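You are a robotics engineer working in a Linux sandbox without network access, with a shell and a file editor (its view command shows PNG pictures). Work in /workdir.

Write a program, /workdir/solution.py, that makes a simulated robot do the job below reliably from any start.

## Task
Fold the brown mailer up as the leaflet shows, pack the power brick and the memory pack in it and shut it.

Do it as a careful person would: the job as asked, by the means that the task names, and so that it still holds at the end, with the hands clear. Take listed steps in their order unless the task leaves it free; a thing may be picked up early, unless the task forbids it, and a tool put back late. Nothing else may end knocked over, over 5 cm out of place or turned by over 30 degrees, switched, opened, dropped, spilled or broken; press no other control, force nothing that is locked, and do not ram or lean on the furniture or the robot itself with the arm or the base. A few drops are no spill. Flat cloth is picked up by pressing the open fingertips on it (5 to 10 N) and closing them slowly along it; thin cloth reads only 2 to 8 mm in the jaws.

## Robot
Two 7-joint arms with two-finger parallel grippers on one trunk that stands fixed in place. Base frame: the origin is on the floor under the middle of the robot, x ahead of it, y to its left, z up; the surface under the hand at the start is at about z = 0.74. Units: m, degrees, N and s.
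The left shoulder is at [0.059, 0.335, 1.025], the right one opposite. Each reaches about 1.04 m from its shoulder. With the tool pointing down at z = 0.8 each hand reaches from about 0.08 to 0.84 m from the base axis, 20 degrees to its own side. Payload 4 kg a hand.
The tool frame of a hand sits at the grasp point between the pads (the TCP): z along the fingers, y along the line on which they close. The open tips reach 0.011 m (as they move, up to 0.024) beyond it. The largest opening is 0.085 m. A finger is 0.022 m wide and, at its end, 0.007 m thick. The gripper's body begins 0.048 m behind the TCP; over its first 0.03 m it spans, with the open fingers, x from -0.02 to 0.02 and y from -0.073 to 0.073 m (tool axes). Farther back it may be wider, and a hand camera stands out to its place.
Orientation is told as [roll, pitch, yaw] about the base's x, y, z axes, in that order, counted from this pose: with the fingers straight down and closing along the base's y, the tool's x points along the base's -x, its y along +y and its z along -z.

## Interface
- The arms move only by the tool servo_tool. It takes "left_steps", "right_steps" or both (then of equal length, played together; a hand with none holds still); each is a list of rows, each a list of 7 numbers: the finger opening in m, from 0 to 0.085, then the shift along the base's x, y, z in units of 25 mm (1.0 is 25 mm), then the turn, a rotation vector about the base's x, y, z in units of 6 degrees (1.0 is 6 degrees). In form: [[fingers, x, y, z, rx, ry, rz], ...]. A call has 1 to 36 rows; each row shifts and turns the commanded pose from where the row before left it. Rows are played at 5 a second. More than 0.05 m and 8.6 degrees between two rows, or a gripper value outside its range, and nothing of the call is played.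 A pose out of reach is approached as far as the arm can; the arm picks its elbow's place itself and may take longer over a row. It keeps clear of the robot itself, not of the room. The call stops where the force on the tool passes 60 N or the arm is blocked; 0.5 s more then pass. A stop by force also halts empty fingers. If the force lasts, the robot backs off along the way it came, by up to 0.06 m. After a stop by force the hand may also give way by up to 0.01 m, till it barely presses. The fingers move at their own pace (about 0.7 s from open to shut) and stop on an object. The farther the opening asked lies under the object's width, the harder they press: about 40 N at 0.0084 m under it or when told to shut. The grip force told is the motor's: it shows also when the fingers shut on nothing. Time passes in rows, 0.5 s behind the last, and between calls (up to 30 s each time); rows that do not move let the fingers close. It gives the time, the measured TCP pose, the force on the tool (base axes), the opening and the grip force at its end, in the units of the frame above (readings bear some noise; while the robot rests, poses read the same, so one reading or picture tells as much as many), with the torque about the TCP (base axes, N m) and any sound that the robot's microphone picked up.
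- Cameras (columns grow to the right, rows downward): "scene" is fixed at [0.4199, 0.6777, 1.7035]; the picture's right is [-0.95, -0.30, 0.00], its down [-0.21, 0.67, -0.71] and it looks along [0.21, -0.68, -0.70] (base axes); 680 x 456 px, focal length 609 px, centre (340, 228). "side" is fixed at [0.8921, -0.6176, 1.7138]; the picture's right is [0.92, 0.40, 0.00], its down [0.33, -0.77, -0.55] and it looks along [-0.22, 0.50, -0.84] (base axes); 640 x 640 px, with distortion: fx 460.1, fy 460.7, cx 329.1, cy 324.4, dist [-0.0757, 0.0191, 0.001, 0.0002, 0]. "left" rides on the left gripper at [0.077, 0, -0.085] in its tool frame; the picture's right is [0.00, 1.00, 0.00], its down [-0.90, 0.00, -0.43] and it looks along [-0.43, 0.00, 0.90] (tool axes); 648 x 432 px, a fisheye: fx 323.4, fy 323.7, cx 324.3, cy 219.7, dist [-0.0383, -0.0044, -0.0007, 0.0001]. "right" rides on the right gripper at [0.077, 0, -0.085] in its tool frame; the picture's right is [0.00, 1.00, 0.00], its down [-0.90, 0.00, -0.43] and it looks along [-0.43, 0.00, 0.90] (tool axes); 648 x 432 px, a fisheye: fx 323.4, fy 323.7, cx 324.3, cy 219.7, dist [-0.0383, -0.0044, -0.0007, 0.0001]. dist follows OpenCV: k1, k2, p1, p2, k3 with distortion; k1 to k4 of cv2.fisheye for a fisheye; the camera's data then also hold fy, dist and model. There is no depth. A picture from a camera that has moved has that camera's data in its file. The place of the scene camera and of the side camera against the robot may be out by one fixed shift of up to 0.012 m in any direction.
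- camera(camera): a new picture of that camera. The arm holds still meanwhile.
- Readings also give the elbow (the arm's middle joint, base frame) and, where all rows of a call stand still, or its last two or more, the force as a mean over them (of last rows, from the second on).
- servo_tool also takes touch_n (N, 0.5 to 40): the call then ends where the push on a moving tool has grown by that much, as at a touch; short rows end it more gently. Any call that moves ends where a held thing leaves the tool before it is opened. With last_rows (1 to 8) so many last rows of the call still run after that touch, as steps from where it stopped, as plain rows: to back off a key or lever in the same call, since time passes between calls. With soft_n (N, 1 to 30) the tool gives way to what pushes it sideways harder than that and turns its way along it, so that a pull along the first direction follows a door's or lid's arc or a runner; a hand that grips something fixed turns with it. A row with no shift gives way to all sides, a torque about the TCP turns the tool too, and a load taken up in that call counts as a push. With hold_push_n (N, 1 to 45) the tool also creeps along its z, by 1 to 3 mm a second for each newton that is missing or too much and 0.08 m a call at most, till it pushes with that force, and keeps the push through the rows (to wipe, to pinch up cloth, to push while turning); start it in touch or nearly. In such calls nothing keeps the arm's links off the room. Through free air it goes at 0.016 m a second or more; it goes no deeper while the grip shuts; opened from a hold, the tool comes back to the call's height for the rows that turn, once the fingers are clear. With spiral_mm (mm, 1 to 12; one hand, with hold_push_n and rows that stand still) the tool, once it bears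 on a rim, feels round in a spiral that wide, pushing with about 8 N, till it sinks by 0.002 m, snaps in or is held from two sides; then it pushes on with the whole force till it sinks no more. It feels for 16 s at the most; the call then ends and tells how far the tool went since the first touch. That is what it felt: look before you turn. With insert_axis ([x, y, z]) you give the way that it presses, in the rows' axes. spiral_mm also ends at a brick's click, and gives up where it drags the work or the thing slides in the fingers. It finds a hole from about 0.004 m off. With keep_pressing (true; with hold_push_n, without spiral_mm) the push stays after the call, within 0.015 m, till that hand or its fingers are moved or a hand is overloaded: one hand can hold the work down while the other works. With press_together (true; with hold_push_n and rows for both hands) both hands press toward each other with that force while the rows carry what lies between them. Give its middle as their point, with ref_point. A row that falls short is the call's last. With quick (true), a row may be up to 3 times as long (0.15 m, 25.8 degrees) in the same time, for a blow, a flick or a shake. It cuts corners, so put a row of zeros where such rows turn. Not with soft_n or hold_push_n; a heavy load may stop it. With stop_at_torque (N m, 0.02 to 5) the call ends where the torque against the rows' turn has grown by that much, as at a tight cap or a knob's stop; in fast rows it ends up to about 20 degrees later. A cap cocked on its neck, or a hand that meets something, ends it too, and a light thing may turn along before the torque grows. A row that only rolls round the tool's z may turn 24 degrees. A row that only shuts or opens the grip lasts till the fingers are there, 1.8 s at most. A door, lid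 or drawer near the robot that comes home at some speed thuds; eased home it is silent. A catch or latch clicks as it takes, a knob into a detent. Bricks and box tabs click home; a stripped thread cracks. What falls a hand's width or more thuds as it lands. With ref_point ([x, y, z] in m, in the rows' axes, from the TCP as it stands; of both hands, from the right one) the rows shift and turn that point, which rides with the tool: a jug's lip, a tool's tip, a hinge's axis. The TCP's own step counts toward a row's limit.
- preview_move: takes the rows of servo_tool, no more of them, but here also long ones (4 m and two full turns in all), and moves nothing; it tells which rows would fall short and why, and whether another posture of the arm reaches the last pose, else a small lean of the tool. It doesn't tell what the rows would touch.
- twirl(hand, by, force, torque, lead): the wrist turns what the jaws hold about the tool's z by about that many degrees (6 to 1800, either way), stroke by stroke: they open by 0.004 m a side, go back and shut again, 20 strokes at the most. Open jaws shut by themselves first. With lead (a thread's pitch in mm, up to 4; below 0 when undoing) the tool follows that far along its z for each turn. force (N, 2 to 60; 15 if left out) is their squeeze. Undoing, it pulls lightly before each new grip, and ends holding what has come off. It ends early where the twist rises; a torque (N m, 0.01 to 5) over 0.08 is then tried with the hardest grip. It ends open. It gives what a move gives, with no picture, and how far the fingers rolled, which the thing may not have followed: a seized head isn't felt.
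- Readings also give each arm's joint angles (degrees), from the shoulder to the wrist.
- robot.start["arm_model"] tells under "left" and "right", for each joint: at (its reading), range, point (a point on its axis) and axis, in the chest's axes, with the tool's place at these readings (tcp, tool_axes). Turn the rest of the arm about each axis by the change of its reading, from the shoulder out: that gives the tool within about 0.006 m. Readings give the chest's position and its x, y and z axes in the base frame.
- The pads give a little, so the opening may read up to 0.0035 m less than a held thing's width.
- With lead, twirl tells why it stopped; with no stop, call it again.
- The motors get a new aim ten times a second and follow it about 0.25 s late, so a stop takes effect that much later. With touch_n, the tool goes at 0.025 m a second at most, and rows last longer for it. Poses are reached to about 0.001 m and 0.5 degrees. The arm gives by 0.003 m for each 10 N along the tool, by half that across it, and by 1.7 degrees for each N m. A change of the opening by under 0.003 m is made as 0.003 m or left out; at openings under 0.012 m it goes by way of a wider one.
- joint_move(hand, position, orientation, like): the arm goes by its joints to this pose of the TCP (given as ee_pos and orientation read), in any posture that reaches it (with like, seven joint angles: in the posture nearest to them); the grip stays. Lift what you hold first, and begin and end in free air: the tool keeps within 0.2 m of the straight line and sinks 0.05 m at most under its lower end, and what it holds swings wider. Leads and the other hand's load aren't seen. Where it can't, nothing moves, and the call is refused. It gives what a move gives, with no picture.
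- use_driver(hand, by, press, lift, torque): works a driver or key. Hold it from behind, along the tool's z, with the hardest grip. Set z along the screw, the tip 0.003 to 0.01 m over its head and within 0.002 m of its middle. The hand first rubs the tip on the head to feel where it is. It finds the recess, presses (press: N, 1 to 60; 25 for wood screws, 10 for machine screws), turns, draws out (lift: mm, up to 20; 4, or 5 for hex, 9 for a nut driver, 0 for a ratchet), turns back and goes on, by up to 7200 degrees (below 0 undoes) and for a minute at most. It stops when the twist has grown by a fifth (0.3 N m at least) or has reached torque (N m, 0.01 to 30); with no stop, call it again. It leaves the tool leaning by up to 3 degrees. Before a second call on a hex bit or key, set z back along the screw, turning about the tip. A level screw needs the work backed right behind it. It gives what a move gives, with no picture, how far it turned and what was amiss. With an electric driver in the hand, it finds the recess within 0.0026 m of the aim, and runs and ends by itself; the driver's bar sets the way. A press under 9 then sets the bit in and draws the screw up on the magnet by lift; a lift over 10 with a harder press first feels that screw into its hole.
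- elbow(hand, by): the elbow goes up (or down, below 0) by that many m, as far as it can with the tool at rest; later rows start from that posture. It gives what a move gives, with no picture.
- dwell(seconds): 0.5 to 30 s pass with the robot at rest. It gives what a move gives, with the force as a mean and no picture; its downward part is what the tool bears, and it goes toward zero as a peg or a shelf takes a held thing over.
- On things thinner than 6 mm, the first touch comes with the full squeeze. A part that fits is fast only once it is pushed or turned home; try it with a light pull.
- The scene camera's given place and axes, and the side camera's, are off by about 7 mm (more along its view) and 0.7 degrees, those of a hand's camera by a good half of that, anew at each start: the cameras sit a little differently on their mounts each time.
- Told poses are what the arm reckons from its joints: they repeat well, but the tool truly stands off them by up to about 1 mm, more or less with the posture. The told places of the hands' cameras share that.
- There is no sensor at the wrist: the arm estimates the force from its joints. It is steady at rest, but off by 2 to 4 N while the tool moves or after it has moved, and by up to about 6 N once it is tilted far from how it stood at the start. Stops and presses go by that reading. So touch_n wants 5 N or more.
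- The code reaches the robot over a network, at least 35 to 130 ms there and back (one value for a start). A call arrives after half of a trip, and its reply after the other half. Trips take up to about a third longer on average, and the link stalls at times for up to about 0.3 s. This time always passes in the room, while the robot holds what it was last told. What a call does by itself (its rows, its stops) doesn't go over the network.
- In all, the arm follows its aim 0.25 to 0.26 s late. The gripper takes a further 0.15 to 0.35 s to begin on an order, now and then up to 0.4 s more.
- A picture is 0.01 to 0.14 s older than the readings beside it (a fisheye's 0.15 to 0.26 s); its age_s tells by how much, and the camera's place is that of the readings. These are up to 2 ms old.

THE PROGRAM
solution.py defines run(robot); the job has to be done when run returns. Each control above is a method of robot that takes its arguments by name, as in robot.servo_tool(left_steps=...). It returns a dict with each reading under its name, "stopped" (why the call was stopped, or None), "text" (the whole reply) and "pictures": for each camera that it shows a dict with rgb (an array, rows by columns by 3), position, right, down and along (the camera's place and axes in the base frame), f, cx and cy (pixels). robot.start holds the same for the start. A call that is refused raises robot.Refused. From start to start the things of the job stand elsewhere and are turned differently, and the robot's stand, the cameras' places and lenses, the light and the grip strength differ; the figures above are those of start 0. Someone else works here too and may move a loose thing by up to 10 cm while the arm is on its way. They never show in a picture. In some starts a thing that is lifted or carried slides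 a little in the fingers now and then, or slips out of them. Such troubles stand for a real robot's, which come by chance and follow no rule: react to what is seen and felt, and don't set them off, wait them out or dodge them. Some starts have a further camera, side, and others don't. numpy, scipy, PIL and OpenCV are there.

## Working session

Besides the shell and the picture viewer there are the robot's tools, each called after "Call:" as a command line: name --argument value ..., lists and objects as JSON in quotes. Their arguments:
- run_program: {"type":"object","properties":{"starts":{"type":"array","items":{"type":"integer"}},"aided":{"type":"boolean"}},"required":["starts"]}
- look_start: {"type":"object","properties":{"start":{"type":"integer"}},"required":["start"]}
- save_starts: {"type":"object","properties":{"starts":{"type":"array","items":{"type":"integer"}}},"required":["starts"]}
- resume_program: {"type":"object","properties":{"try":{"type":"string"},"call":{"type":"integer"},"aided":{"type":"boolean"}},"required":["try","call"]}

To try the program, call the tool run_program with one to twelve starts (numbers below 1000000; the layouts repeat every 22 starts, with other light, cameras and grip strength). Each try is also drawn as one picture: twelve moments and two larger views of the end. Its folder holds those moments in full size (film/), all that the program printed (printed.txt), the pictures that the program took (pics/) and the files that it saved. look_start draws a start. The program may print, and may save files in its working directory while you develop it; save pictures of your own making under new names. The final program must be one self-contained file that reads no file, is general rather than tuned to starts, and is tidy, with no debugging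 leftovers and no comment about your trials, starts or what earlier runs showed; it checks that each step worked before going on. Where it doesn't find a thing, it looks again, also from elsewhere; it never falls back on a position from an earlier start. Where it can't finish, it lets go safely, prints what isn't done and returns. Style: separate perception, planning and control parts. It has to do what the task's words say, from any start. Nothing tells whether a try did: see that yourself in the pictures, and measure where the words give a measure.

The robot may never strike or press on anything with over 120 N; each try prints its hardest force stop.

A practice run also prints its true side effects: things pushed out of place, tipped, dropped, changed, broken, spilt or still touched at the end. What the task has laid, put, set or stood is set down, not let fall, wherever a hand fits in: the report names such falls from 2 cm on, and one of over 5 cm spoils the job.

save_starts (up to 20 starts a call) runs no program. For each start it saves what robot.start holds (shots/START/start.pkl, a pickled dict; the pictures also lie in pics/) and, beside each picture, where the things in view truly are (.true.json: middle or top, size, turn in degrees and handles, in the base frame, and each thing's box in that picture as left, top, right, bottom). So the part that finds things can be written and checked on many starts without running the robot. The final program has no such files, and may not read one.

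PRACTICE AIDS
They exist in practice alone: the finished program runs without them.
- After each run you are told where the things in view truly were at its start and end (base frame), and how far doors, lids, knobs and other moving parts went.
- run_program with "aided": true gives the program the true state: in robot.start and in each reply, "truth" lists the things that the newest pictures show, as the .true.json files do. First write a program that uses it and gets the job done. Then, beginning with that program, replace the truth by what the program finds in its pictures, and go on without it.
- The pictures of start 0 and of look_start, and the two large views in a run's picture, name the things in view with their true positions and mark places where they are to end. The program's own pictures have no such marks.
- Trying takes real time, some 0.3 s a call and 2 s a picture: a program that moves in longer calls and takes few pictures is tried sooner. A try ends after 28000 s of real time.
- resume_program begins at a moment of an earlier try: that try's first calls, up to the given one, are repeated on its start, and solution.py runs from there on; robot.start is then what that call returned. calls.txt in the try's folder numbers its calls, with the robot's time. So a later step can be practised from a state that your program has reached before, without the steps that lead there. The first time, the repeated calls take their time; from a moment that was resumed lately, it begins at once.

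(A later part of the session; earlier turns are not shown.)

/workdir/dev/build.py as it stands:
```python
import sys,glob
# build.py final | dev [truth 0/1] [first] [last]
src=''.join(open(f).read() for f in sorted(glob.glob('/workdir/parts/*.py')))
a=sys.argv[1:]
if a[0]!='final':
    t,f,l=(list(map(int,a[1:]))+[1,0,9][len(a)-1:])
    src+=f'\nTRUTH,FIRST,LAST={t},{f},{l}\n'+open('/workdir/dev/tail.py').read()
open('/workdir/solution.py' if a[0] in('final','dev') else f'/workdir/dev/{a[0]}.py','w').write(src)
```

Call:
run_program --starts '[15,16,17,18,19,20,21]' --aided true

```text
start 15: the program ran to its end; ended at 1144 s after 448 calls; force stops 0; side effects: none; picture: runs/070_start15/film.png
truly, at the start (base frame, m): brown mailer middle [0.519, 0.091, 0.741], turned -60.0 degrees; power brick middle [0.772, 0.35, 0.752], turned -64.0 degrees; brown mailer inside top [0.522, 0.093, 0.743], turned -60.0 degrees; memory pack middle [0.74, -0.161, 0.749], turned 113.0 degrees; brown mailer right front ear middle [0.501, -0.067, 0.741], turned to -0.0 degrees (shut 90.0, open 0.0); brown mailer left back ear middle [0.537, 0.248, 0.741], turned to 0.0 degrees (shut 90.0, open 0.0); brown mailer right inner wall middle [0.624, -0.093, 0.741], turned to 0.0 degrees (shut 90.0, open 0.0); brown mailer left inner wall middle [0.413, 0.274, 0.741], turned to 0.0 degrees (shut 90.0, open 0.0); brown mailer left wall top middle [0.432, 0.242, 0.741], turned to 0.0 degrees (shut 90.0, open 0.0); brown mailer right wall top middle [0.606, -0.061, 0.741], turned to 0.0 degrees (shut 90.0, open 0.0); brown mailer left outer wall middle [0.45, 0.21, 0.741], turned to 0.0 degrees (shut 90.0, open 0.0); brown mailer right outer wall middle [0.587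, -0.029, 0.741], turned to 0.0 degrees (shut 90.0, open 0.0); brown mailer left lid wing middle [0.625, 0.287, 0.741], turned to 0.0 degrees (shut 90.0, open 0.0); brown mailer left front ear middle [0.374, 0.154, 0.741], turned to -0.0 degrees (shut 90.0, open 0.0); brown mailer back wall middle [0.602, 0.138, 0.741], turned to -0.0 degrees (shut 90.0, open 0.0); brown mailer front wall middle [0.436, 0.043, 0.741], turned to 0.0 degrees (shut 90.0, open 0.0)
truly, at the end (base frame, m): brown mailer middle [0.551, 0.034, 0.741], turned -90.0 degrees; power brick middle [0.558, 0.049, 0.755], turned 1.0 degrees; brown mailer inside top [0.555, 0.034, 0.743], turned -90.0 degrees; memory pack middle [0.562, -0.02, 0.752], turned -175.0 degrees; brown mailer right wall top middle [0.551, -0.066, 0.809], turned to 92.1 degrees (shut 90.0, open 0.0); brown mailer left wall top middle [0.551, 0.134, 0.809], turned to 92.6 degrees (shut 90.0, open 0.0); brown mailer right front ear middle [0.517, -0.066, 0.775], turned to 89.5 degrees (shut 90.0, open 0.0); brown mailer left front ear middle [0.516, 0.134, 0.775], turned to 89.5 degrees (shut 90.0, open 0.0); brown mailer right outer wall middle [0.551, -0.069, 0.776], turned to 89.6 degrees (shut 90.0, open 0.0); brown mailer left outer wall middle [0.551, 0.138, 0.776], turned to 89.6 degrees (shut 90.0, open 0.0); brown mailer right lid wing middle [0.552, -0.057, 0.782], turned to 90.7 degrees (shut 90.0, open 0.0); brown mailer left lid wing middle [0.551, 0.125, 0.782], turned to 92.3 degrees (shut 90.0, open 0.0); brown mailer right inner wall middle [0.551, -0.062, 0.776], turned to 87.3 degrees (shut 90.0, open 0.0); brown mailer left inner wall middle [0.551, 0.131, 0.776], turned to 86.8 degrees (shut 90.0,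 open 0.0); brown mailer left back ear middle [0.584, 0.135, 0.774], turned to 89.6 degrees (shut 90.0, open 0.0); brown mailer right back ear middle [0.585, -0.066, 0.774], turned to 89.6 degrees (shut 90.0, open 0.0)
truly, parts that move: brown mailer right front ear turns from 90 (shut) to 0 (open) degrees: -0 at the start, -2.3 to 146.2 on the way, 89.5 at the end; brown mailer left back ear turns from 90 (shut) to 0 (open) degrees: 0 at the start, -3.6 to 155.3 on the way, 89.6 at the end; brown mailer right inner wall turns from 90 (shut) to 0 (open) degrees: 0 at the start, 0 to 109.7 on the way, 87.3 at the end; brown mailer left inner wall turns from 90 (shut) to 0 (open) degrees: 0 at the start, 0 to 109 on the way, 86.8 at the end; brown mailer left wall top turns from 90 (shut) to 0 (open) degrees: 0 at the start, 0 to 98.5 on the way, 92.6 at the end; brown mailer right wall top turns from 90 (shut) to 0 (open) degrees: 0 at the start, 0 to 98.3 on the way, 92.1 at the end; brown mailer left outer wall turns from 90 (shut) to 0 (open) degrees: 0 at the start, -0.1 to 90.4 on the way, 89.6 at the end; brown mailer right outer wall turns from 90 (shut) to 0 (open) degrees: 0 at the start, 0 to 93.2 on the way, 89.6 at the end

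start 16: the program ran to its end; ended at 1023 s after 409 calls; force stops 0; side effects: none; picture: runs/070_start16/film.png
truly, at the start (base frame, m): brown mailer middle [0.599, 0.003, 0.741], turned -94.0 degrees; power brick middle [0.735, 0.278, 0.752], turned -146.0 degrees; brown mailer inside top [0.603, 0.003, 0.743], turned -94.0 degrees; memory pack middle [0.802, -0.39, 0.749], turned 58.0 degrees
truly, at the end (base frame, m): brown mailer middle [0.558, 0.031, 0.741], turned -90.0 degrees; power brick middle [0.564, 0.046, 0.755], turned -180.0 degrees; brown mailer inside top [0.562, 0.031, 0.743], turned -90.0 degrees; memory pack middle [0.571, -0.023, 0.752], turned 6.0 degrees; brown mailer right wall top middle [0.559, -0.069, 0.809], turned to 91.8 degrees (shut 90.0, open 0.0); brown mailer left wall top middle [0.558, 0.131, 0.809], turned to 92.7 degrees (shut 90.0, open 0.0); brown mailer right front ear middle [0.524, -0.069, 0.775], turned to 89.5 degrees (shut 90.0, open 0.0); brown mailer left front ear middle [0.524, 0.131, 0.775], turned to 89.5 degrees (shut 90.0, open 0.0); brown mailer right lid wing middle [0.559, -0.061, 0.782], turned to 89.1 degrees (shut 90.0, open 0.0); brown mailer right outer wall middle [0.559, -0.072, 0.776], turned to 89.6 degrees (shut 90.0, open 0.0); brown mailer left outer wall middle [0.558, 0.135, 0.776], turned to 89.6 degrees (shut 90.0, open 0.0); brown mailer left lid wing middle [0.559, 0.123, 0.782], turned to 91.6 degrees (shut 90.0, open 0.0); brown mailer right inner wall middle [0.559, -0.065, 0.776], turned to 87.6 degrees (shut 90.0, open 0.0); brown mailer left inner wall middle [0.558, 0.128, 0.776], turned to 86.7 degrees (shut 90.0, open 0.0); brown mailer right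 back ear middle [0.592, -0.069, 0.774], turned to 89.6 degrees (shut 90.0, open 0.0); brown mailer left back ear middle [0.591, 0.132, 0.774], turned to 89.6 degrees (shut 90.0, open 0.0)
truly, parts that move: brown mailer right front ear turns from 90 (shut) to 0 (open) degrees: -0 at the start, -1.1 to 148 on the way, 89.5 at the end; brown mailer right inner wall turns from 90 (shut) to 0 (open) degrees: 0 at the start, 0 to 109.5 on the way, 87.6 at the end; brown mailer right wall top turns from 90 (shut) to 0 (open) degrees: 0 at the start, 0 to 98.1 on the way, 91.8 at the end; brown mailer left front ear turns from 90 (shut) to 0 (open) degrees: -0 at the start, -1.1 to 152.8 on the way, 89.5 at the end; brown mailer right outer wall turns from 90 (shut) to 0 (open) degrees: 0 at the start, 0 to 93.1 on the way, 89.6 at the end; brown mailer left inner wall turns from 90 (shut) to 0 (open) degrees: 0 at the start, 0 to 110.3 on the way, 86.7 at the end; brown mailer left wall top turns from 90 (shut) to 0 (open) degrees: 0 at the start, 0 to 99.5 on the way, 92.7 at the end; brown mailer left outer wall turns from 90 (shut) to 0 (open) degrees: 0 at the start, -0.1 to 90.4 on the way, 89.6 at the end

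start 17: the program ran to its end; ended at 724 s after 289 calls; force stops 0; side effects: mailer right side is still touched; mailer right inner is still touched; picture: runs/070_start17/film.png
truly, at the start (base frame, m): brown mailer middle [0.517, 0.004, 0.741], turned -100.0 degrees; power brick middle [0.593, 0.294, 0.752], turned -24.0 degrees; brown mailer inside top [0.521, 0.004, 0.743], turned -100.0 degrees; memory pack middle [0.592, -0.272, 0.749], turned -140.0 degrees; brown mailer right wall top middle [0.488, -0.168, 0.741], turned to 0.0 degrees (shut 90.0, open 0.0); brown mailer right inner wall middle [0.481, -0.204, 0.741], turned to 0.0 degrees (shut 90.0, open 0.0); brown mailer right outer wall middle [0.494, -0.131, 0.741], turned to 0.0 degrees (shut 90.0, open 0.0); brown mailer right back ear middle [0.589, -0.137, 0.741], turned to 0.0 degrees (shut 90.0, open 0.0); brown mailer right front ear middle [0.403, -0.105, 0.741], turned to -0.0 degrees (shut 90.0, open 0.0); brown mailer left wall top middle [0.547, 0.177, 0.741], turned to 0.0 degrees (shut 90.0, open 0.0); brown mailer left outer wall middle [0.541, 0.14, 0.741], turned to 0.0 degrees (shut 90.0, open 0.0); brown mailer left inner wall middle [0.553, 0.213, 0.741], turned to 0.0 degrees (shut 90.0, open 0.0); brown mailer left front ear middle [0.446, 0.146, 0.741], turned to -0.0 degrees (shut 90.0, open 0.0); brown mailer right lid wing middle [0.685, -0.144, 0.741], turned to 0.0 degrees (shut 90.0, open 0.0); brown mailer back wall middle [0.612, -0.012, 0.741], turned to -0.0 degrees (shut 90.0, open 0.0); brown mailer left back ear middle [0.632, 0.114, 0.741], turned to 0.0 degrees (shut 90.0, open 0.0)
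truly, at the end (base frame, m): brown mailer middle [0.547, -0.295, 0.966], turned 90.0 degrees; power brick middle [0.727, 0.395, 0.752], turned 50.0 degrees; brown mailer inside top [0.542, -0.295, 0.966], turned 90.0 degrees; memory pack middle [0.716, -0.355, 0.749], turned -47.0 degrees; brown mailer right wall top middle [0.521, -0.196, 1.031], turned to 60.4 degrees (shut 90.0, open 0.0); brown mailer right inner wall middle [0.533, -0.198, 1.002], turned to 119.2 degrees (shut 90.0, open 0.0); brown mailer right outer wall middle [0.534, -0.192, 0.998], turned to 90.4 degrees (shut 90.0, open 0.0); brown mailer right front ear middle [0.568, -0.196, 1.012], turned to 89.9 degrees (shut 90.0, open 0.0); brown mailer right back ear middle [0.499, -0.195, 0.986], turned to 89.9 degrees (shut 90.0, open 0.0); brown mailer right lid wing middle [0.429, -0.178, 1.057], turned to -0.0 degrees (shut 90.0, open 0.0); brown mailer front wall middle [0.594, -0.296, 1.021], turned to 85.9 degrees (shut 90.0, open 0.0); brown mailer back wall middle [0.474, -0.295, 0.973], turned to 83.7 degrees (shut 90.0, open 0.0); brown mailer lid middle [0.429, -0.295, 1.056], turned to -0.8 degrees (shut 90.0, open 0.0); brown mailer tuck flap middle [0.385, -0.295, 1.135], turned to 1.1 degrees (shut 90.0, open 0.0); brown mailer left front ear middle [0.567, -0.397, 1.011], turned to 86.6 degrees (shut 90.0, open 0.0); brown mailer left back ear middle [0.498, -0.396, 0.985], turned to 88.2 degrees (shut 90.0, open 0.0)
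truly, parts that move: brown mailer right wall top turns from 90 (shut) to 0 (open) degrees: 0 at the start, 0 to 76.8 on the way, 60.4 at the end; brown mailer right inner wall turns from 90 (shut) to 0 (open) degrees: 0 at the start, 0 to 130 on the way, 119.2 at the end; brown mailer right outer wall turns from 90 (shut) to 0 (open) degrees: 0 at the start, 0 to 93.4 on the way, 90.4 at the end; brown mailer right back ear turns from 90 (shut) to 0 (open) degrees: 0 at the start, -1.1 to 147.3 on the way, 89.9 at the end; brown mailer right front ear turns from 90 (shut) to 0 (open) degrees: -0 at the start, -1 to 149.3 on the way, 89.9 at the end; brown mailer left wall top turns from 90 (shut) to 0 (open) degrees: 0 at the start, 0 to 6.7 on the way, 1 at the end; brown mailer left outer wall turns from 90 (shut) to 0 (open) degrees: 0 at the start, -0.1 to 85.1 on the way, 35 at the end; brown mailer left inner wall turns from 90 (shut) to 0 (open) degrees: 0 at the start, 0 to 6 on the way, 1.1 at the end

start 18: the program ran to its end; ended at 1069 s after 432 calls; force stops 0; side effects: none; picture: runs/070_start18/film.png
truly, at the start (base frame, m): brown mailer middle [0.581, 0.081, 0.741], turned -106.0 degrees; power brick middle [0.745, 0.293, 0.752], turned -119.0 degrees; brown mailer inside top [0.585, 0.08, 0.743], turned -106.0 degrees; memory pack middle [0.661, -0.227, 0.749], turned -15.0 degrees; brown mailer right inner wall middle [0.523, -0.123, 0.741], turned to 0.0 degrees (shut 90.0, open 0.0); brown mailer right wall top middle [0.533, -0.087, 0.741], turned to 0.0 degrees (shut 90.0, open 0.0); brown mailer right front ear middle [0.455, -0.016, 0.741], turned to -0.0 degrees (shut 90.0, open 0.0); brown mailer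 right outer wall middle [0.543, -0.052, 0.741], turned to 0.0 degrees (shut 90.0, open 0.0); brown mailer right back ear middle [0.637, -0.068, 0.741], turned to 0.0 degrees (shut 90.0, open 0.0); brown mailer front wall middle [0.49, 0.107, 0.741], turned to 0.0 degrees (shut 90.0, open 0.0); brown mailer right lid wing middle [0.731, -0.085, 0.741], turned to 0.0 degrees (shut 90.0, open 0.0); brown mailer back wall middle [0.673, 0.054, 0.741], turned to -0.0 degrees (shut 90.0, open 0.0)
truly, at the end (base frame, m): brown mailer middle [0.547, 0.061, 0.741], turned -87.0 degrees; power brick middle [0.553, 0.076, 0.755], turned -177.0 degrees; brown mailer inside top [0.551, 0.061, 0.743], turned -87.0 degrees; memory pack middle [0.56, 0.007, 0.752], turned 7.0 degrees; brown mailer left wall top middle [0.542, 0.161, 0.809], turned to 92.8 degrees (shut 90.0, open 0.0); brown mailer right wall top middle [0.553, -0.039, 0.809], turned to 92.9 degrees (shut 90.0, open 0.0); brown mailer right front ear middle [0.519, -0.041, 0.775], turned to 89.5 degrees (shut 90.0, open 0.0); brown mailer left front ear middle [0.508, 0.159, 0.775], turned to 89.5 degrees (shut 90.0, open 0.0); brown mailer left outer wall middle [0.542, 0.164, 0.776], turned to 89.6 degrees (shut 90.0, open 0.0); brown mailer left lid wing middle [0.543, 0.152, 0.782], turned to 91.9 degrees (shut 90.0, open 0.0); brown mailer right outer wall middle [0.553, -0.042, 0.776], turned to 89.6 degrees (shut 90.0, open 0.0); brown mailer right lid wing middle [0.553, -0.03, 0.782], turned to 92.4 degrees (shut 90.0, open 0.0); brown mailer left inner wall middle [0.542, 0.157, 0.776], turned to 86.6 degrees (shut 90.0, open 0.0); brown mailer right inner wall middle [0.553, -0.035, 0.776], turned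 to 86.5 degrees (shut 90.0, open 0.0); brown mailer left back ear middle [0.575, 0.163, 0.774], turned to 89.6 degrees (shut 90.0, open 0.0); brown mailer right back ear middle [0.586, -0.037, 0.774], turned to 89.6 degrees (shut 90.0, open 0.0)
truly, parts that move: brown mailer right inner wall turns from 90 (shut) to 0 (open) degrees: 0 at the start, 0 to 99.2 on the way, 86.5 at the end; brown mailer right wall top turns from 90 (shut) to 0 (open) degrees: 0 at the start, 0 to 98.1 on the way, 92.9 at the end; brown mailer right front ear turns from 90 (shut) to 0 (open) degrees: -0 at the start, -2.3 to 148.3 on the way, 89.5 at the end; brown mailer right outer wall turns from 90 (shut) to 0 (open) degrees: 0 at the start, 0 to 93.3 on the way, 89.6 at the end; brown mailer right back ear turns from 90 (shut) to 0 (open) degrees: 0 at the start, -1 to 147.7 on the way, 89.6 at the end; brown mailer front wall turns from 90 (shut) to 0 (open) degrees: 0 at the start, 0 to 135.6 on the way, 89.3 at the end; brown mailer right lid wing turns from 90 (shut) to 0 (open) degrees: 0 at the start, -1.6 to 158.5 on the way, 92.4 at the end; brown mailer back wall turns from 90 (shut) to 0 (open) degrees: -0 at the start, -0 to 137.1 on the way, 91.1 at the end
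Trying again: the right hand does not hold what it should

start 19: the program ran to its end; ended at 1155 s after 451 calls; force stops 0; side effects: none; picture: runs/070_start19/film.png
truly, at the start (base frame, m): brown mailer middle [0.557, 0.024, 0.741], turned -20.0 degrees; power brick middle [0.594, 0.449, 0.752], turned -85.0 degrees; brown mailer inside top [0.559, 0.027, 0.743], turned -20.0 degrees; memory pack middle [0.584, -0.245, 0.749], turned 134.0 degrees; brown mailer front wall middle [0.525, -0.066, 0.741], turned to 0.0 degrees (shut 90.0, open 0.0); brown mailer right front ear middle [0.645, -0.108, 0.741], turned to -0.0 degrees (shut 90.0, open 0.0); brown mailer left front ear middle [0.405, -0.021, 0.741], turned to -0.0 degrees (shut 90.0, open 0.0); brown mailer left lid wing middle [0.512, 0.242, 0.741], turned to 0.0 degrees (shut 90.0, open 0.0); brown mailer right outer wall middle [0.686, -0.023, 0.741], turned to 0.0 degrees (shut 90.0, open 0.0); brown mailer left back ear middle [0.47, 0.156, 0.741], turned to 0.0 degrees (shut 90.0, open 0.0); brown mailer right wall top middle [0.721, -0.036, 0.741], turned to 0.0 degrees (shut 90.0, open 0.0); brown mailer left outer wall middle [0.428, 0.071, 0.741], turned to 0.0 degrees (shut 90.0, open 0.0); brown mailer lid middle [0.622, 0.202, 0.741], turned to -0.0 degrees (shut 90.0, open 0.0); brown mailer right inner wall middle [0.756, -0.049, 0.741], turned to 0.0 degrees (shut 90.0, open 0.0); brown mailer back wall middle [0.59, 0.114, 0.741], turned to -0.0 degrees (shut 90.0, open 0.0); brown mailer left wall top middle [0.393, 0.083, 0.741], turned to 0.0 degrees (shut 90.0, open 0.0)
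truly, at the end (base frame, m): brown mailer middle [0.558, 0.036, 0.741], turned -90.0 degrees; power brick middle [0.565, 0.052, 0.755], turned 2.0 degrees; brown mailer inside top [0.562, 0.036, 0.743], turned -90.0 degrees; memory pack middle [0.57, -0.02, 0.752], turned -174.0 degrees; brown mailer left wall top middle [0.558, 0.137, 0.809], turned to 92.7 degrees (shut 90.0, open 0.0); brown mailer right wall top middle [0.558, -0.064, 0.81], turned to 88.9 degrees (shut 90.0, open 0.0); brown mailer left front ear middle [0.524, 0.137, 0.775], turned to 89.5 degrees (shut 90.0, open 0.0); brown mailer right front ear middle [0.523, -0.064, 0.775], turned to 89.5 degrees (shut 90.0, open 0.0); brown mailer left outer wall middle [0.558, 0.14, 0.776], turned to 89.6 degrees (shut 90.0, open 0.0); brown mailer right lid wing middle [0.558, -0.056, 0.782], turned to 89.5 degrees (shut 90.0, open 0.0); brown mailer right outer wall middle [0.558, -0.067, 0.776], turned to 89.6 degrees (shut 90.0, open 0.0); brown mailer left lid wing middle [0.559, 0.128, 0.782], turned to 92.1 degrees (shut 90.0, open 0.0); brown mailer right inner wall middle [0.558, -0.06, 0.776], turned to 90.5 degrees (shut 90.0, open 0.0); brown mailer left inner wall middle [0.558, 0.133, 0.776], turned to 86.7 degrees (shut 90.0, open 0.0); brown mailer left back ear middle [0.591, 0.137, 0.774], turned to 89.6 degrees (shut 90.0, open 0.0); brown mailer right back ear middle [0.591, -0.064, 0.774], turned to 89.6 degrees (shut 90.0, open 0.0)
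truly, parts that move: brown mailer front wall turns from 90 (shut) to 0 (open) degrees: 0 at the start, -0.1 to 135.5 on the way, 89.2 at the end; brown mailer right front ear turns from 90 (shut) to 0 (open) degrees: -0 at the start, -2.2 to 145.4 on the way, 89.5 at the end; brown mailer left front ear turns from 90 (shut) to 0 (open) degrees: -0 at the start, -2.2 to 150.5 on the way, 89.5 at the end; brown mailer left lid wing turns from 90 (shut) to 0 (open) degrees: 0 at the start, -1.7 to 157.9 on the way, 92.1 at the end; brown mailer right outer wall turns from 90 (shut) to 0 (open) degrees: 0 at the start, 0 to 92.9 on the way, 89.6 at the end; brown mailer left back ear turns from 90 (shut) to 0 (open) degrees: 0 at the start, -3.7 to 158.6 on the way, 89.6 at the end; brown mailer right wall top turns from 90 (shut) to 0 (open) degrees: 0 at the start, 0 to 90.6 on the way, 88.9 at the end; brown mailer left outer wall turns from 90 (shut) to 0 (open) degrees: 0 at the start, -0.1 to 90.4 on the way, 89.6 at the end

start 20: the program ran to its end; ended at 679 s after 273 calls; force stops 0; side effects: mailer right side is still touched; mailer right roll is still touched; mailer right inner is still touched; picture: runs/070_start20/film.png
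truly, at the start (base frame, m): brown mailer middle [0.601, -0.011, 0.741], turned -99.0 degrees; power brick middle [0.654, 0.311, 0.752], turned 150.0 degrees; brown mailer inside top [0.605, -0.012, 0.743], turned -99.0 degrees; memory pack middle [0.761, -0.362, 0.749], turned -40.0 degrees; brown mailer left front ear middle [0.527, 0.129, 0.741], turned to -0.0 degrees (shut 90.0, open 0.0); brown mailer right front ear middle [0.489, -0.123, 0.741], turned to -0.0 degrees (shut 90.0, open 0.0); brown mailer left inner wall middle [0.633, 0.198, 0.741], turned to 0.0 degrees (shut 90.0, open 0.0); brown mailer left wall top middle [0.628, 0.161, 0.741], turned to 0.0 degrees (shut 90.0, open 0.0); brown mailer left outer wall middle [0.622, 0.124, 0.741], turned to 0.0 degrees (shut 90.0, open 0.0); brown mailer right wall top middle [0.575, -0.184, 0.741], turned to 0.0 degrees (shut 90.0, open 0.0); brown mailer right outer wall middle [0.58, -0.147, 0.741], turned to 0.0 degrees (shut 90.0, open 0.0); brown mailer right inner wall middle [0.569, -0.221, 0.741], turned to 0.0 degrees (shut 90.0, open 0.0); brown mailer front wall middle [0.507, 0.003, 0.741], turned to 0.0 degrees (shut 90.0, open 0.0); brown mailer left back ear middle [0.713, 0.1, 0.741], turned to 0.0 degrees (shut 90.0, open 0.0); brown mailer right back ear middle [0.675, -0.152, 0.741], turned to 0.0 degrees (shut 90.0, open 0.0); brown mailer back wall middle [0.696, -0.026, 0.741], turned to -0.0 degrees (shut 90.0, open 0.0)
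truly, at the end (base frame, m): brown mailer middle [0.575, -0.217, 0.894], turned 111.0 degrees; power brick middle [0.774, 0.355, 0.752], turned -133.0 degrees; brown mailer inside top [0.571, -0.218, 0.894], turned 111.0 degrees; memory pack middle [0.761, -0.362, 0.749], turned -40.0 degrees; brown mailer right wall top middle [0.528, -0.195, 1.01], turned to -30.6 degrees (shut 90.0, open 0.0); brown mailer right inner wall middle [0.54, -0.201, 0.982], turned to 156.8 degrees (shut 90.0, open 0.0); brown mailer right outer wall middle [0.539, -0.17, 0.985], turned to 90.0 degrees (shut 90.0, open 0.0); brown mailer right front ear middle [0.573, -0.173, 0.997], turned to 89.6 degrees (shut 90.0, open 0.0); brown mailer right back ear middle [0.506, -0.173, 0.969], turned to 89.6 degrees (shut 90.0, open 0.0); brown mailer right lid wing middle [0.443, -0.227, 1.027], turned to 0.0 degrees (shut 90.0, open 0.0); brown mailer front wall middle [0.626, -0.242, 0.94], turned to 85.5 degrees (shut 90.0, open 0.0); brown mailer back wall middle [0.507, -0.241, 0.892], turned to 85.5 degrees (shut 90.0, open 0.0); brown mailer lid middle [0.475, -0.309, 0.949], turned to -0.8 degrees (shut 90.0, open 0.0); brown mailer tuck flap middle [0.444, -0.373, 1.003], turned to 1.1 degrees (shut 90.0, open 0.0); brown mailer left front ear middle [0.627, -0.313, 0.862], turned to 86.7 degrees (shut 90.0, open 0.0); brown mailer left back ear middle [0.56, -0.315, 0.833], turned to 80.9 degrees (shut 90.0, open 0.0)
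truly, parts that move: brown mailer left front ear turns from 90 (shut) to 0 (open) degrees: -0 at the start, -1.7 to 151.3 on the way, 86.7 at the end; brown mailer right front ear turns from 90 (shut) to 0 (open) degrees: -0 at the start, -1.7 to 150 on the way, 89.6 at the end; brown mailer left inner wall turns from 90 (shut) to 0 (open) degrees: 0 at the start, 0 to 6 on the way, 1.2 at the end; brown mailer left wall top turns from 90 (shut) to 0 (open) degrees: 0 at the start, 0 to 6.7 on the way, 1.2 at the end; brown mailer left outer wall turns from 90 (shut) to 0 (open) degrees: 0 at the start, -0.1 to 85 on the way, 41 at the end; brown mailer right wall top turns from 90 (shut) to 0 (open) degrees: 0 at the start, -31.2 to 74.3 on the way, -30.6 at the end; brown mailer right outer wall turns from 90 (shut) to 0 (open) degrees: 0 at the start, 0 to 93.3 on the way, 90 at the end; brown mailer right inner wall turns from 90 (shut) to 0 (open) degrees: 0 at the start, 0 to 157.1 on the way, 156.8 at the end

start 21: the program ran to its end; ended at 1079 s after 412 calls; force stops 0; side effects: none; picture: runs/070_start21/film.png
truly, at the start (base frame, m): brown mailer middle [0.496, 0.019, 0.741], turned -93.0 degrees; power brick middle [0.784, 0.239, 0.752], turned 166.0 degrees; brown mailer inside top [0.5, 0.019, 0.743], turned -93.0 degrees; memory pack middle [0.706, -0.375, 0.749], turned 33.0 degrees; brown mailer left inner wall middle [0.506, 0.23, 0.741], turned to 0.0 degrees (shut 90.0, open 0.0); brown mailer left wall top middle [0.504, 0.194, 0.741], turned to 0.0 degrees (shut 90.0, open 0.0); brown mailer left outer wall middle [0.503, 0.156, 0.741], turned to 0.0 degrees (shut 90.0, open 0.0); brown mailer right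 inner wall middle [0.485, -0.192, 0.741], turned to 0.0 degrees (shut 90.0, open 0.0); brown mailer right wall top middle [0.487, -0.156, 0.741], turned to 0.0 degrees (shut 90.0, open 0.0); brown mailer left front ear middle [0.408, 0.151, 0.741], turned to -0.0 degrees (shut 90.0, open 0.0); brown mailer right outer wall middle [0.489, -0.118, 0.741], turned to 0.0 degrees (shut 90.0, open 0.0); brown mailer left back ear middle [0.596, 0.142, 0.741], turned to 0.0 degrees (shut 90.0, open 0.0); brown mailer right back ear middle [0.583, -0.113, 0.741], turned to 0.0 degrees (shut 90.0, open 0.0); brown mailer right front ear middle [0.395, -0.104, 0.741], turned to -0.0 degrees (shut 90.0, open 0.0); brown mailer right lid wing middle [0.68, -0.108, 0.741], turned to 0.0 degrees (shut 90.0, open 0.0); brown mailer left lid wing middle [0.691, 0.127, 0.741], turned to 0.0 degrees (shut 90.0, open 0.0)
truly, at the end (base frame, m): brown mailer middle [0.555, 0.037, 0.741], turned -88.0 degrees; power brick middle [0.561, 0.053, 0.755], turned -178.0 degrees; brown mailer inside top [0.559, 0.037, 0.743], turned -88.0 degrees; memory pack middle [0.568, -0.017, 0.752], turned 7.0 degrees; brown mailer right wall top middle [0.558, -0.063, 0.809], turned to 92.2 degrees (shut 90.0, open 0.0); brown mailer left wall top middle [0.552, 0.137, 0.809], turned to 92.7 degrees (shut 90.0, open 0.0); brown mailer right front ear middle [0.523, -0.064, 0.775], turned to 89.5 degrees (shut 90.0, open 0.0); brown mailer left front ear middle [0.517, 0.136, 0.775], turned to 89.5 degrees (shut 90.0, open 0.0); brown mailer right outer wall middle [0.558, -0.067, 0.776], turned to 89.6 degrees (shut 90.0, open 0.0); brown mailer left outer wall middle [0.551, 0.14, 0.776], turned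 to 89.6 degrees (shut 90.0, open 0.0); brown mailer right lid wing middle [0.558, -0.054, 0.782], turned to 92.4 degrees (shut 90.0, open 0.0); brown mailer left lid wing middle [0.553, 0.128, 0.782], turned to 92.4 degrees (shut 90.0, open 0.0); brown mailer right inner wall middle [0.558, -0.06, 0.776], turned to 87.2 degrees (shut 90.0, open 0.0); brown mailer left inner wall middle [0.552, 0.133, 0.776], turned to 86.7 degrees (shut 90.0, open 0.0); brown mailer left back ear middle [0.585, 0.138, 0.774], turned to 89.6 degrees (shut 90.0, open 0.0); brown mailer right back ear middle [0.591, -0.062, 0.774], turned to 89.6 degrees (shut 90.0, open 0.0)
truly, parts that move: brown mailer left inner wall turns from 90 (shut) to 0 (open) degrees: 0 at the start, 0 to 109 on the way, 86.7 at the end; brown mailer left wall top turns from 90 (shut) to 0 (open) degrees: 0 at the start, 0 to 99.2 on the way, 92.7 at the end; brown mailer left outer wall turns from 90 (shut) to 0 (open) degrees: 0 at the start, -0.1 to 90.4 on the way, 89.6 at the end; brown mailer right inner wall turns from 90 (shut) to 0 (open) degrees: 0 at the start, 0 to 109 on the way, 87.2 at the end; brown mailer right wall top turns from 90 (shut) to 0 (open) degrees: 0 at the start, 0 to 98.3 on the way, 92.2 at the end; brown mailer left front ear turns from 90 (shut) to 0 (open) degrees: -0 at the start, -2.3 to 148.6 on the way, 89.5 at the end; brown mailer right outer wall turns from 90 (shut) to 0 (open) degrees: 0 at the start, 0 to 93.3 on the way, 89.6 at the end; brown mailer left back ear turns from 90 (shut) to 0 (open) degrees: 0 at the start, -3.6 to 154.3 on the way, 89.6 at the end
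```

```bash
cd /workdir && python dev/summary.py 070
```

```text
070_start15 END real 1149s (550.5,34.7,-89.4) front=90 back=89 lid=100 flap=90 LFE=89 LBE=88 LW=91 LO=94 LT=75 LI=95 RFE=86 RBE=85 RW=91 RO=90 RT=94 RI=86 {'drawing_near': 1, 'parking': 2, 'carry': 3, 'packing': 2, 'nudge': 1} clicks 4 ['  table [363.7, 870.0, -550.2, 729.1]']
070_start16 END real 1070s (558.2,31.5,-89.5) front=89 back=90 lid=97 flap=90 LFE=84 LBE=84 LW=90 LO=89 LT=104 LI=82 RFE=87 RBE=84 RW=89 RO=89 RT=96 RI=83 {'carry': 2, 'packing': 2, 'nudge': 1} clicks 4 ['  table [414.0, 918.0, -702.9, 577.0]']
070_start17 FAILED real 778s {'parking': 2, 'carry': 2} clicks 0 ['  table [366.3, 888.0, -694.6, 578.8]']
     inner_wallR:   look (545.2,-292.1,90.5) front=86 back=84 LFE=87 LBE=88 LO=35 RFE=90 RBE=90 RO=90 RT=61 RI=119 NONE (6, np.float64(0.0 
     inner_wallR:   look (546.9,-295.3,89.8) front=86 back=84 LFE=87 LBE=88 LO=35 RFE=90 RBE=90 RO=90 RT=60 RI=119 NONE (6, np.float64(0.0 
     inner_wallR: <run_path>.Trouble: the mailer is not to be seen 
070_start18 END real 1052s (547.5,61.4,-86.8) front=89 back=89 lid=98 flap=90 LFE=85 LBE=89 LW=91 LO=89 LT=94 LI=91 RFE=87 RBE=87 RW=92 RO=89 RT=91 RI=89 {'parking': 2, 'carry': 2, 'packing': 3, 'nudge': 1} clicks 4 ['  table [414.7, 930.0, -598.5, 678.6]']
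     packing: >>> Trying again: the right hand does not hold what it should 
070_start19 END real 1183s (555.8,35.8,-90.0) front=90 back=88 lid=99 flap=90 LFE=88 LBE=89 LW=93 LO=95 LT=77 LI=74 RFE=88 RBE=87 RW=91 RO=89 RT=87 RI=89 {'parking': 2, 'stroke': 2, 'carry': 3, 'packing': 2, 'nudge': 1} clicks 4 ['  table [314.7, 831.0, -549.3, 725.9]']
070_start20 FAILED real 693s {'carry': 2} clicks 0 ['  table [414.4, 918.0, -653.1, 628.0]']
     inner_wallR:   look (579.5,-221.3,111.5) front=86 back=86 LFE=87 LBE=81 LO=41 RFE=90 RBE=90 RO=90 RT=-31 RI=157 NONE (6, np.float64(0 
     inner_wallR:   look (577.5,-223.7,110.5) front=86 back=86 LFE=87 LBE=81 LO=41 RFE=90 RBE=90 RO=90 RT=-31 RI=157 NONE (6, np.float64(0 
     inner_wallR: <run_path>.Trouble: the mailer is not to be seen 
070_start21 END real 1068s (555.0,37.3,-87.9) front=90 back=89 lid=100 flap=90 LFE=84 LBE=89 LW=92 LO=96 LT=98 LI=88 RFE=87 RBE=87 RW=92 RO=89 RT=89 RI=89 {'carry': 2, 'packing': 2, 'nudge': 1} clicks 4 ['  table [367.3, 882.0, -645.1, 627.6]']
     lid:  q0.92 ERR [+0.3 +0.6 +0.1] lid+9 LFE-5 LO+7 LT+5 RFE-3 RBE-3 RT-3 
```

```bash
cd /workdir; ls; ls parts dev; wc -l parts/*; cat dev/show.sh; cat dev/exp.sh
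```

```text
dev
parts
parts_bak_054
parts_bak_068
pics
runs
shots
solution.py
start0
view
dev:
__pycache__
all_find.sh
build.py
cam.py
data.py
dry.py
exp.sh
fake.py
finds.py
geo.py
grid.py
joints.py
kin.py
last.sh
last4.py
lib.py
margins.py
model.py
mont.py
ops.py
ops_bak1.py
plot.py
seg.sh
sheet.py
show.sh
sol.py
summ.py
summary.py
t_find.py
t_find2.py
t_held.py
t_inbox.py
t_item.py
t_items.py
t_layers.py
t_null.py
t_ref.py
t_ref2.py
t_ref3.py
t_show.py
t_support.py
t_survey.py
tables.json
tail.py

parts:
0_geometry.py
1_perception.py
2_planning.py
3_items.py
4_control.py
5_job.py
  332 parts/0_geometry.py
  491 parts/1_perception.py
  693 parts/2_planning.py
  168 parts/3_items.py
  172 parts/4_control.py
  311 parts/5_job.py
 2167 total
#!/bin/bash
# show.sh RUN : compact log; the last four pictures of camera $2 go to view/a.png
cd /workdir; cut -c1-170 runs/$1/log.txt | sed -e 's/ e-\?[0-9]* / /g' -e 's/servo //' -e 's/; the comm.*//' -e 's/ [0-9]*s / /' -e 's/ | $//' -e 's/ *! stopped in row.*left the tool/   STOP/' | grep -v "SNAP\|table"
#!/bin/bash
# exp.sh : dev build with the run function from stdin
cd /workdir; python dev/build.py dev ${1:-2} 0 9
cat >> solution.py <<'F'

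def setup(robot, run, n):
    """A job in the state of find number n of that run."""
    spy = Spy(robot); job = logged(Job(spy)); job.eyes = TruthEyes(); job.eyes.spy = spy; job.eyes.layout = layout_of_run()
    f = [f for f in map(json.loads, open(f'/workdir/runs/{run}/finds.jsonl')) if f['n'] <= n][-1]
    job.mailer = Mailer(Frame(*f['frame']), f['angles']); job.eyes.mounts = {h: np.array(v) for h, v in f['mounts'].items()}
    import sys; sys.path.insert(0, '/workdir/dev'); import cam, glob
    for h in HANDS: job.eyes.view(h, cam.load([p for p in sorted(glob.glob(f'/workdir/runs/{run}/pics/*_{h}.png')) if '/000_' not in p][0]))
    job.table = job.eyes.find_table(None, None); job.arms.wall = job.table.right
    return spy, job
def snap(spy, *cams):
    for c in cams: spy.camera(camera=c)
    log('   SNAP', fmt(spy.mailer()))
F
cat >> solution.py
```

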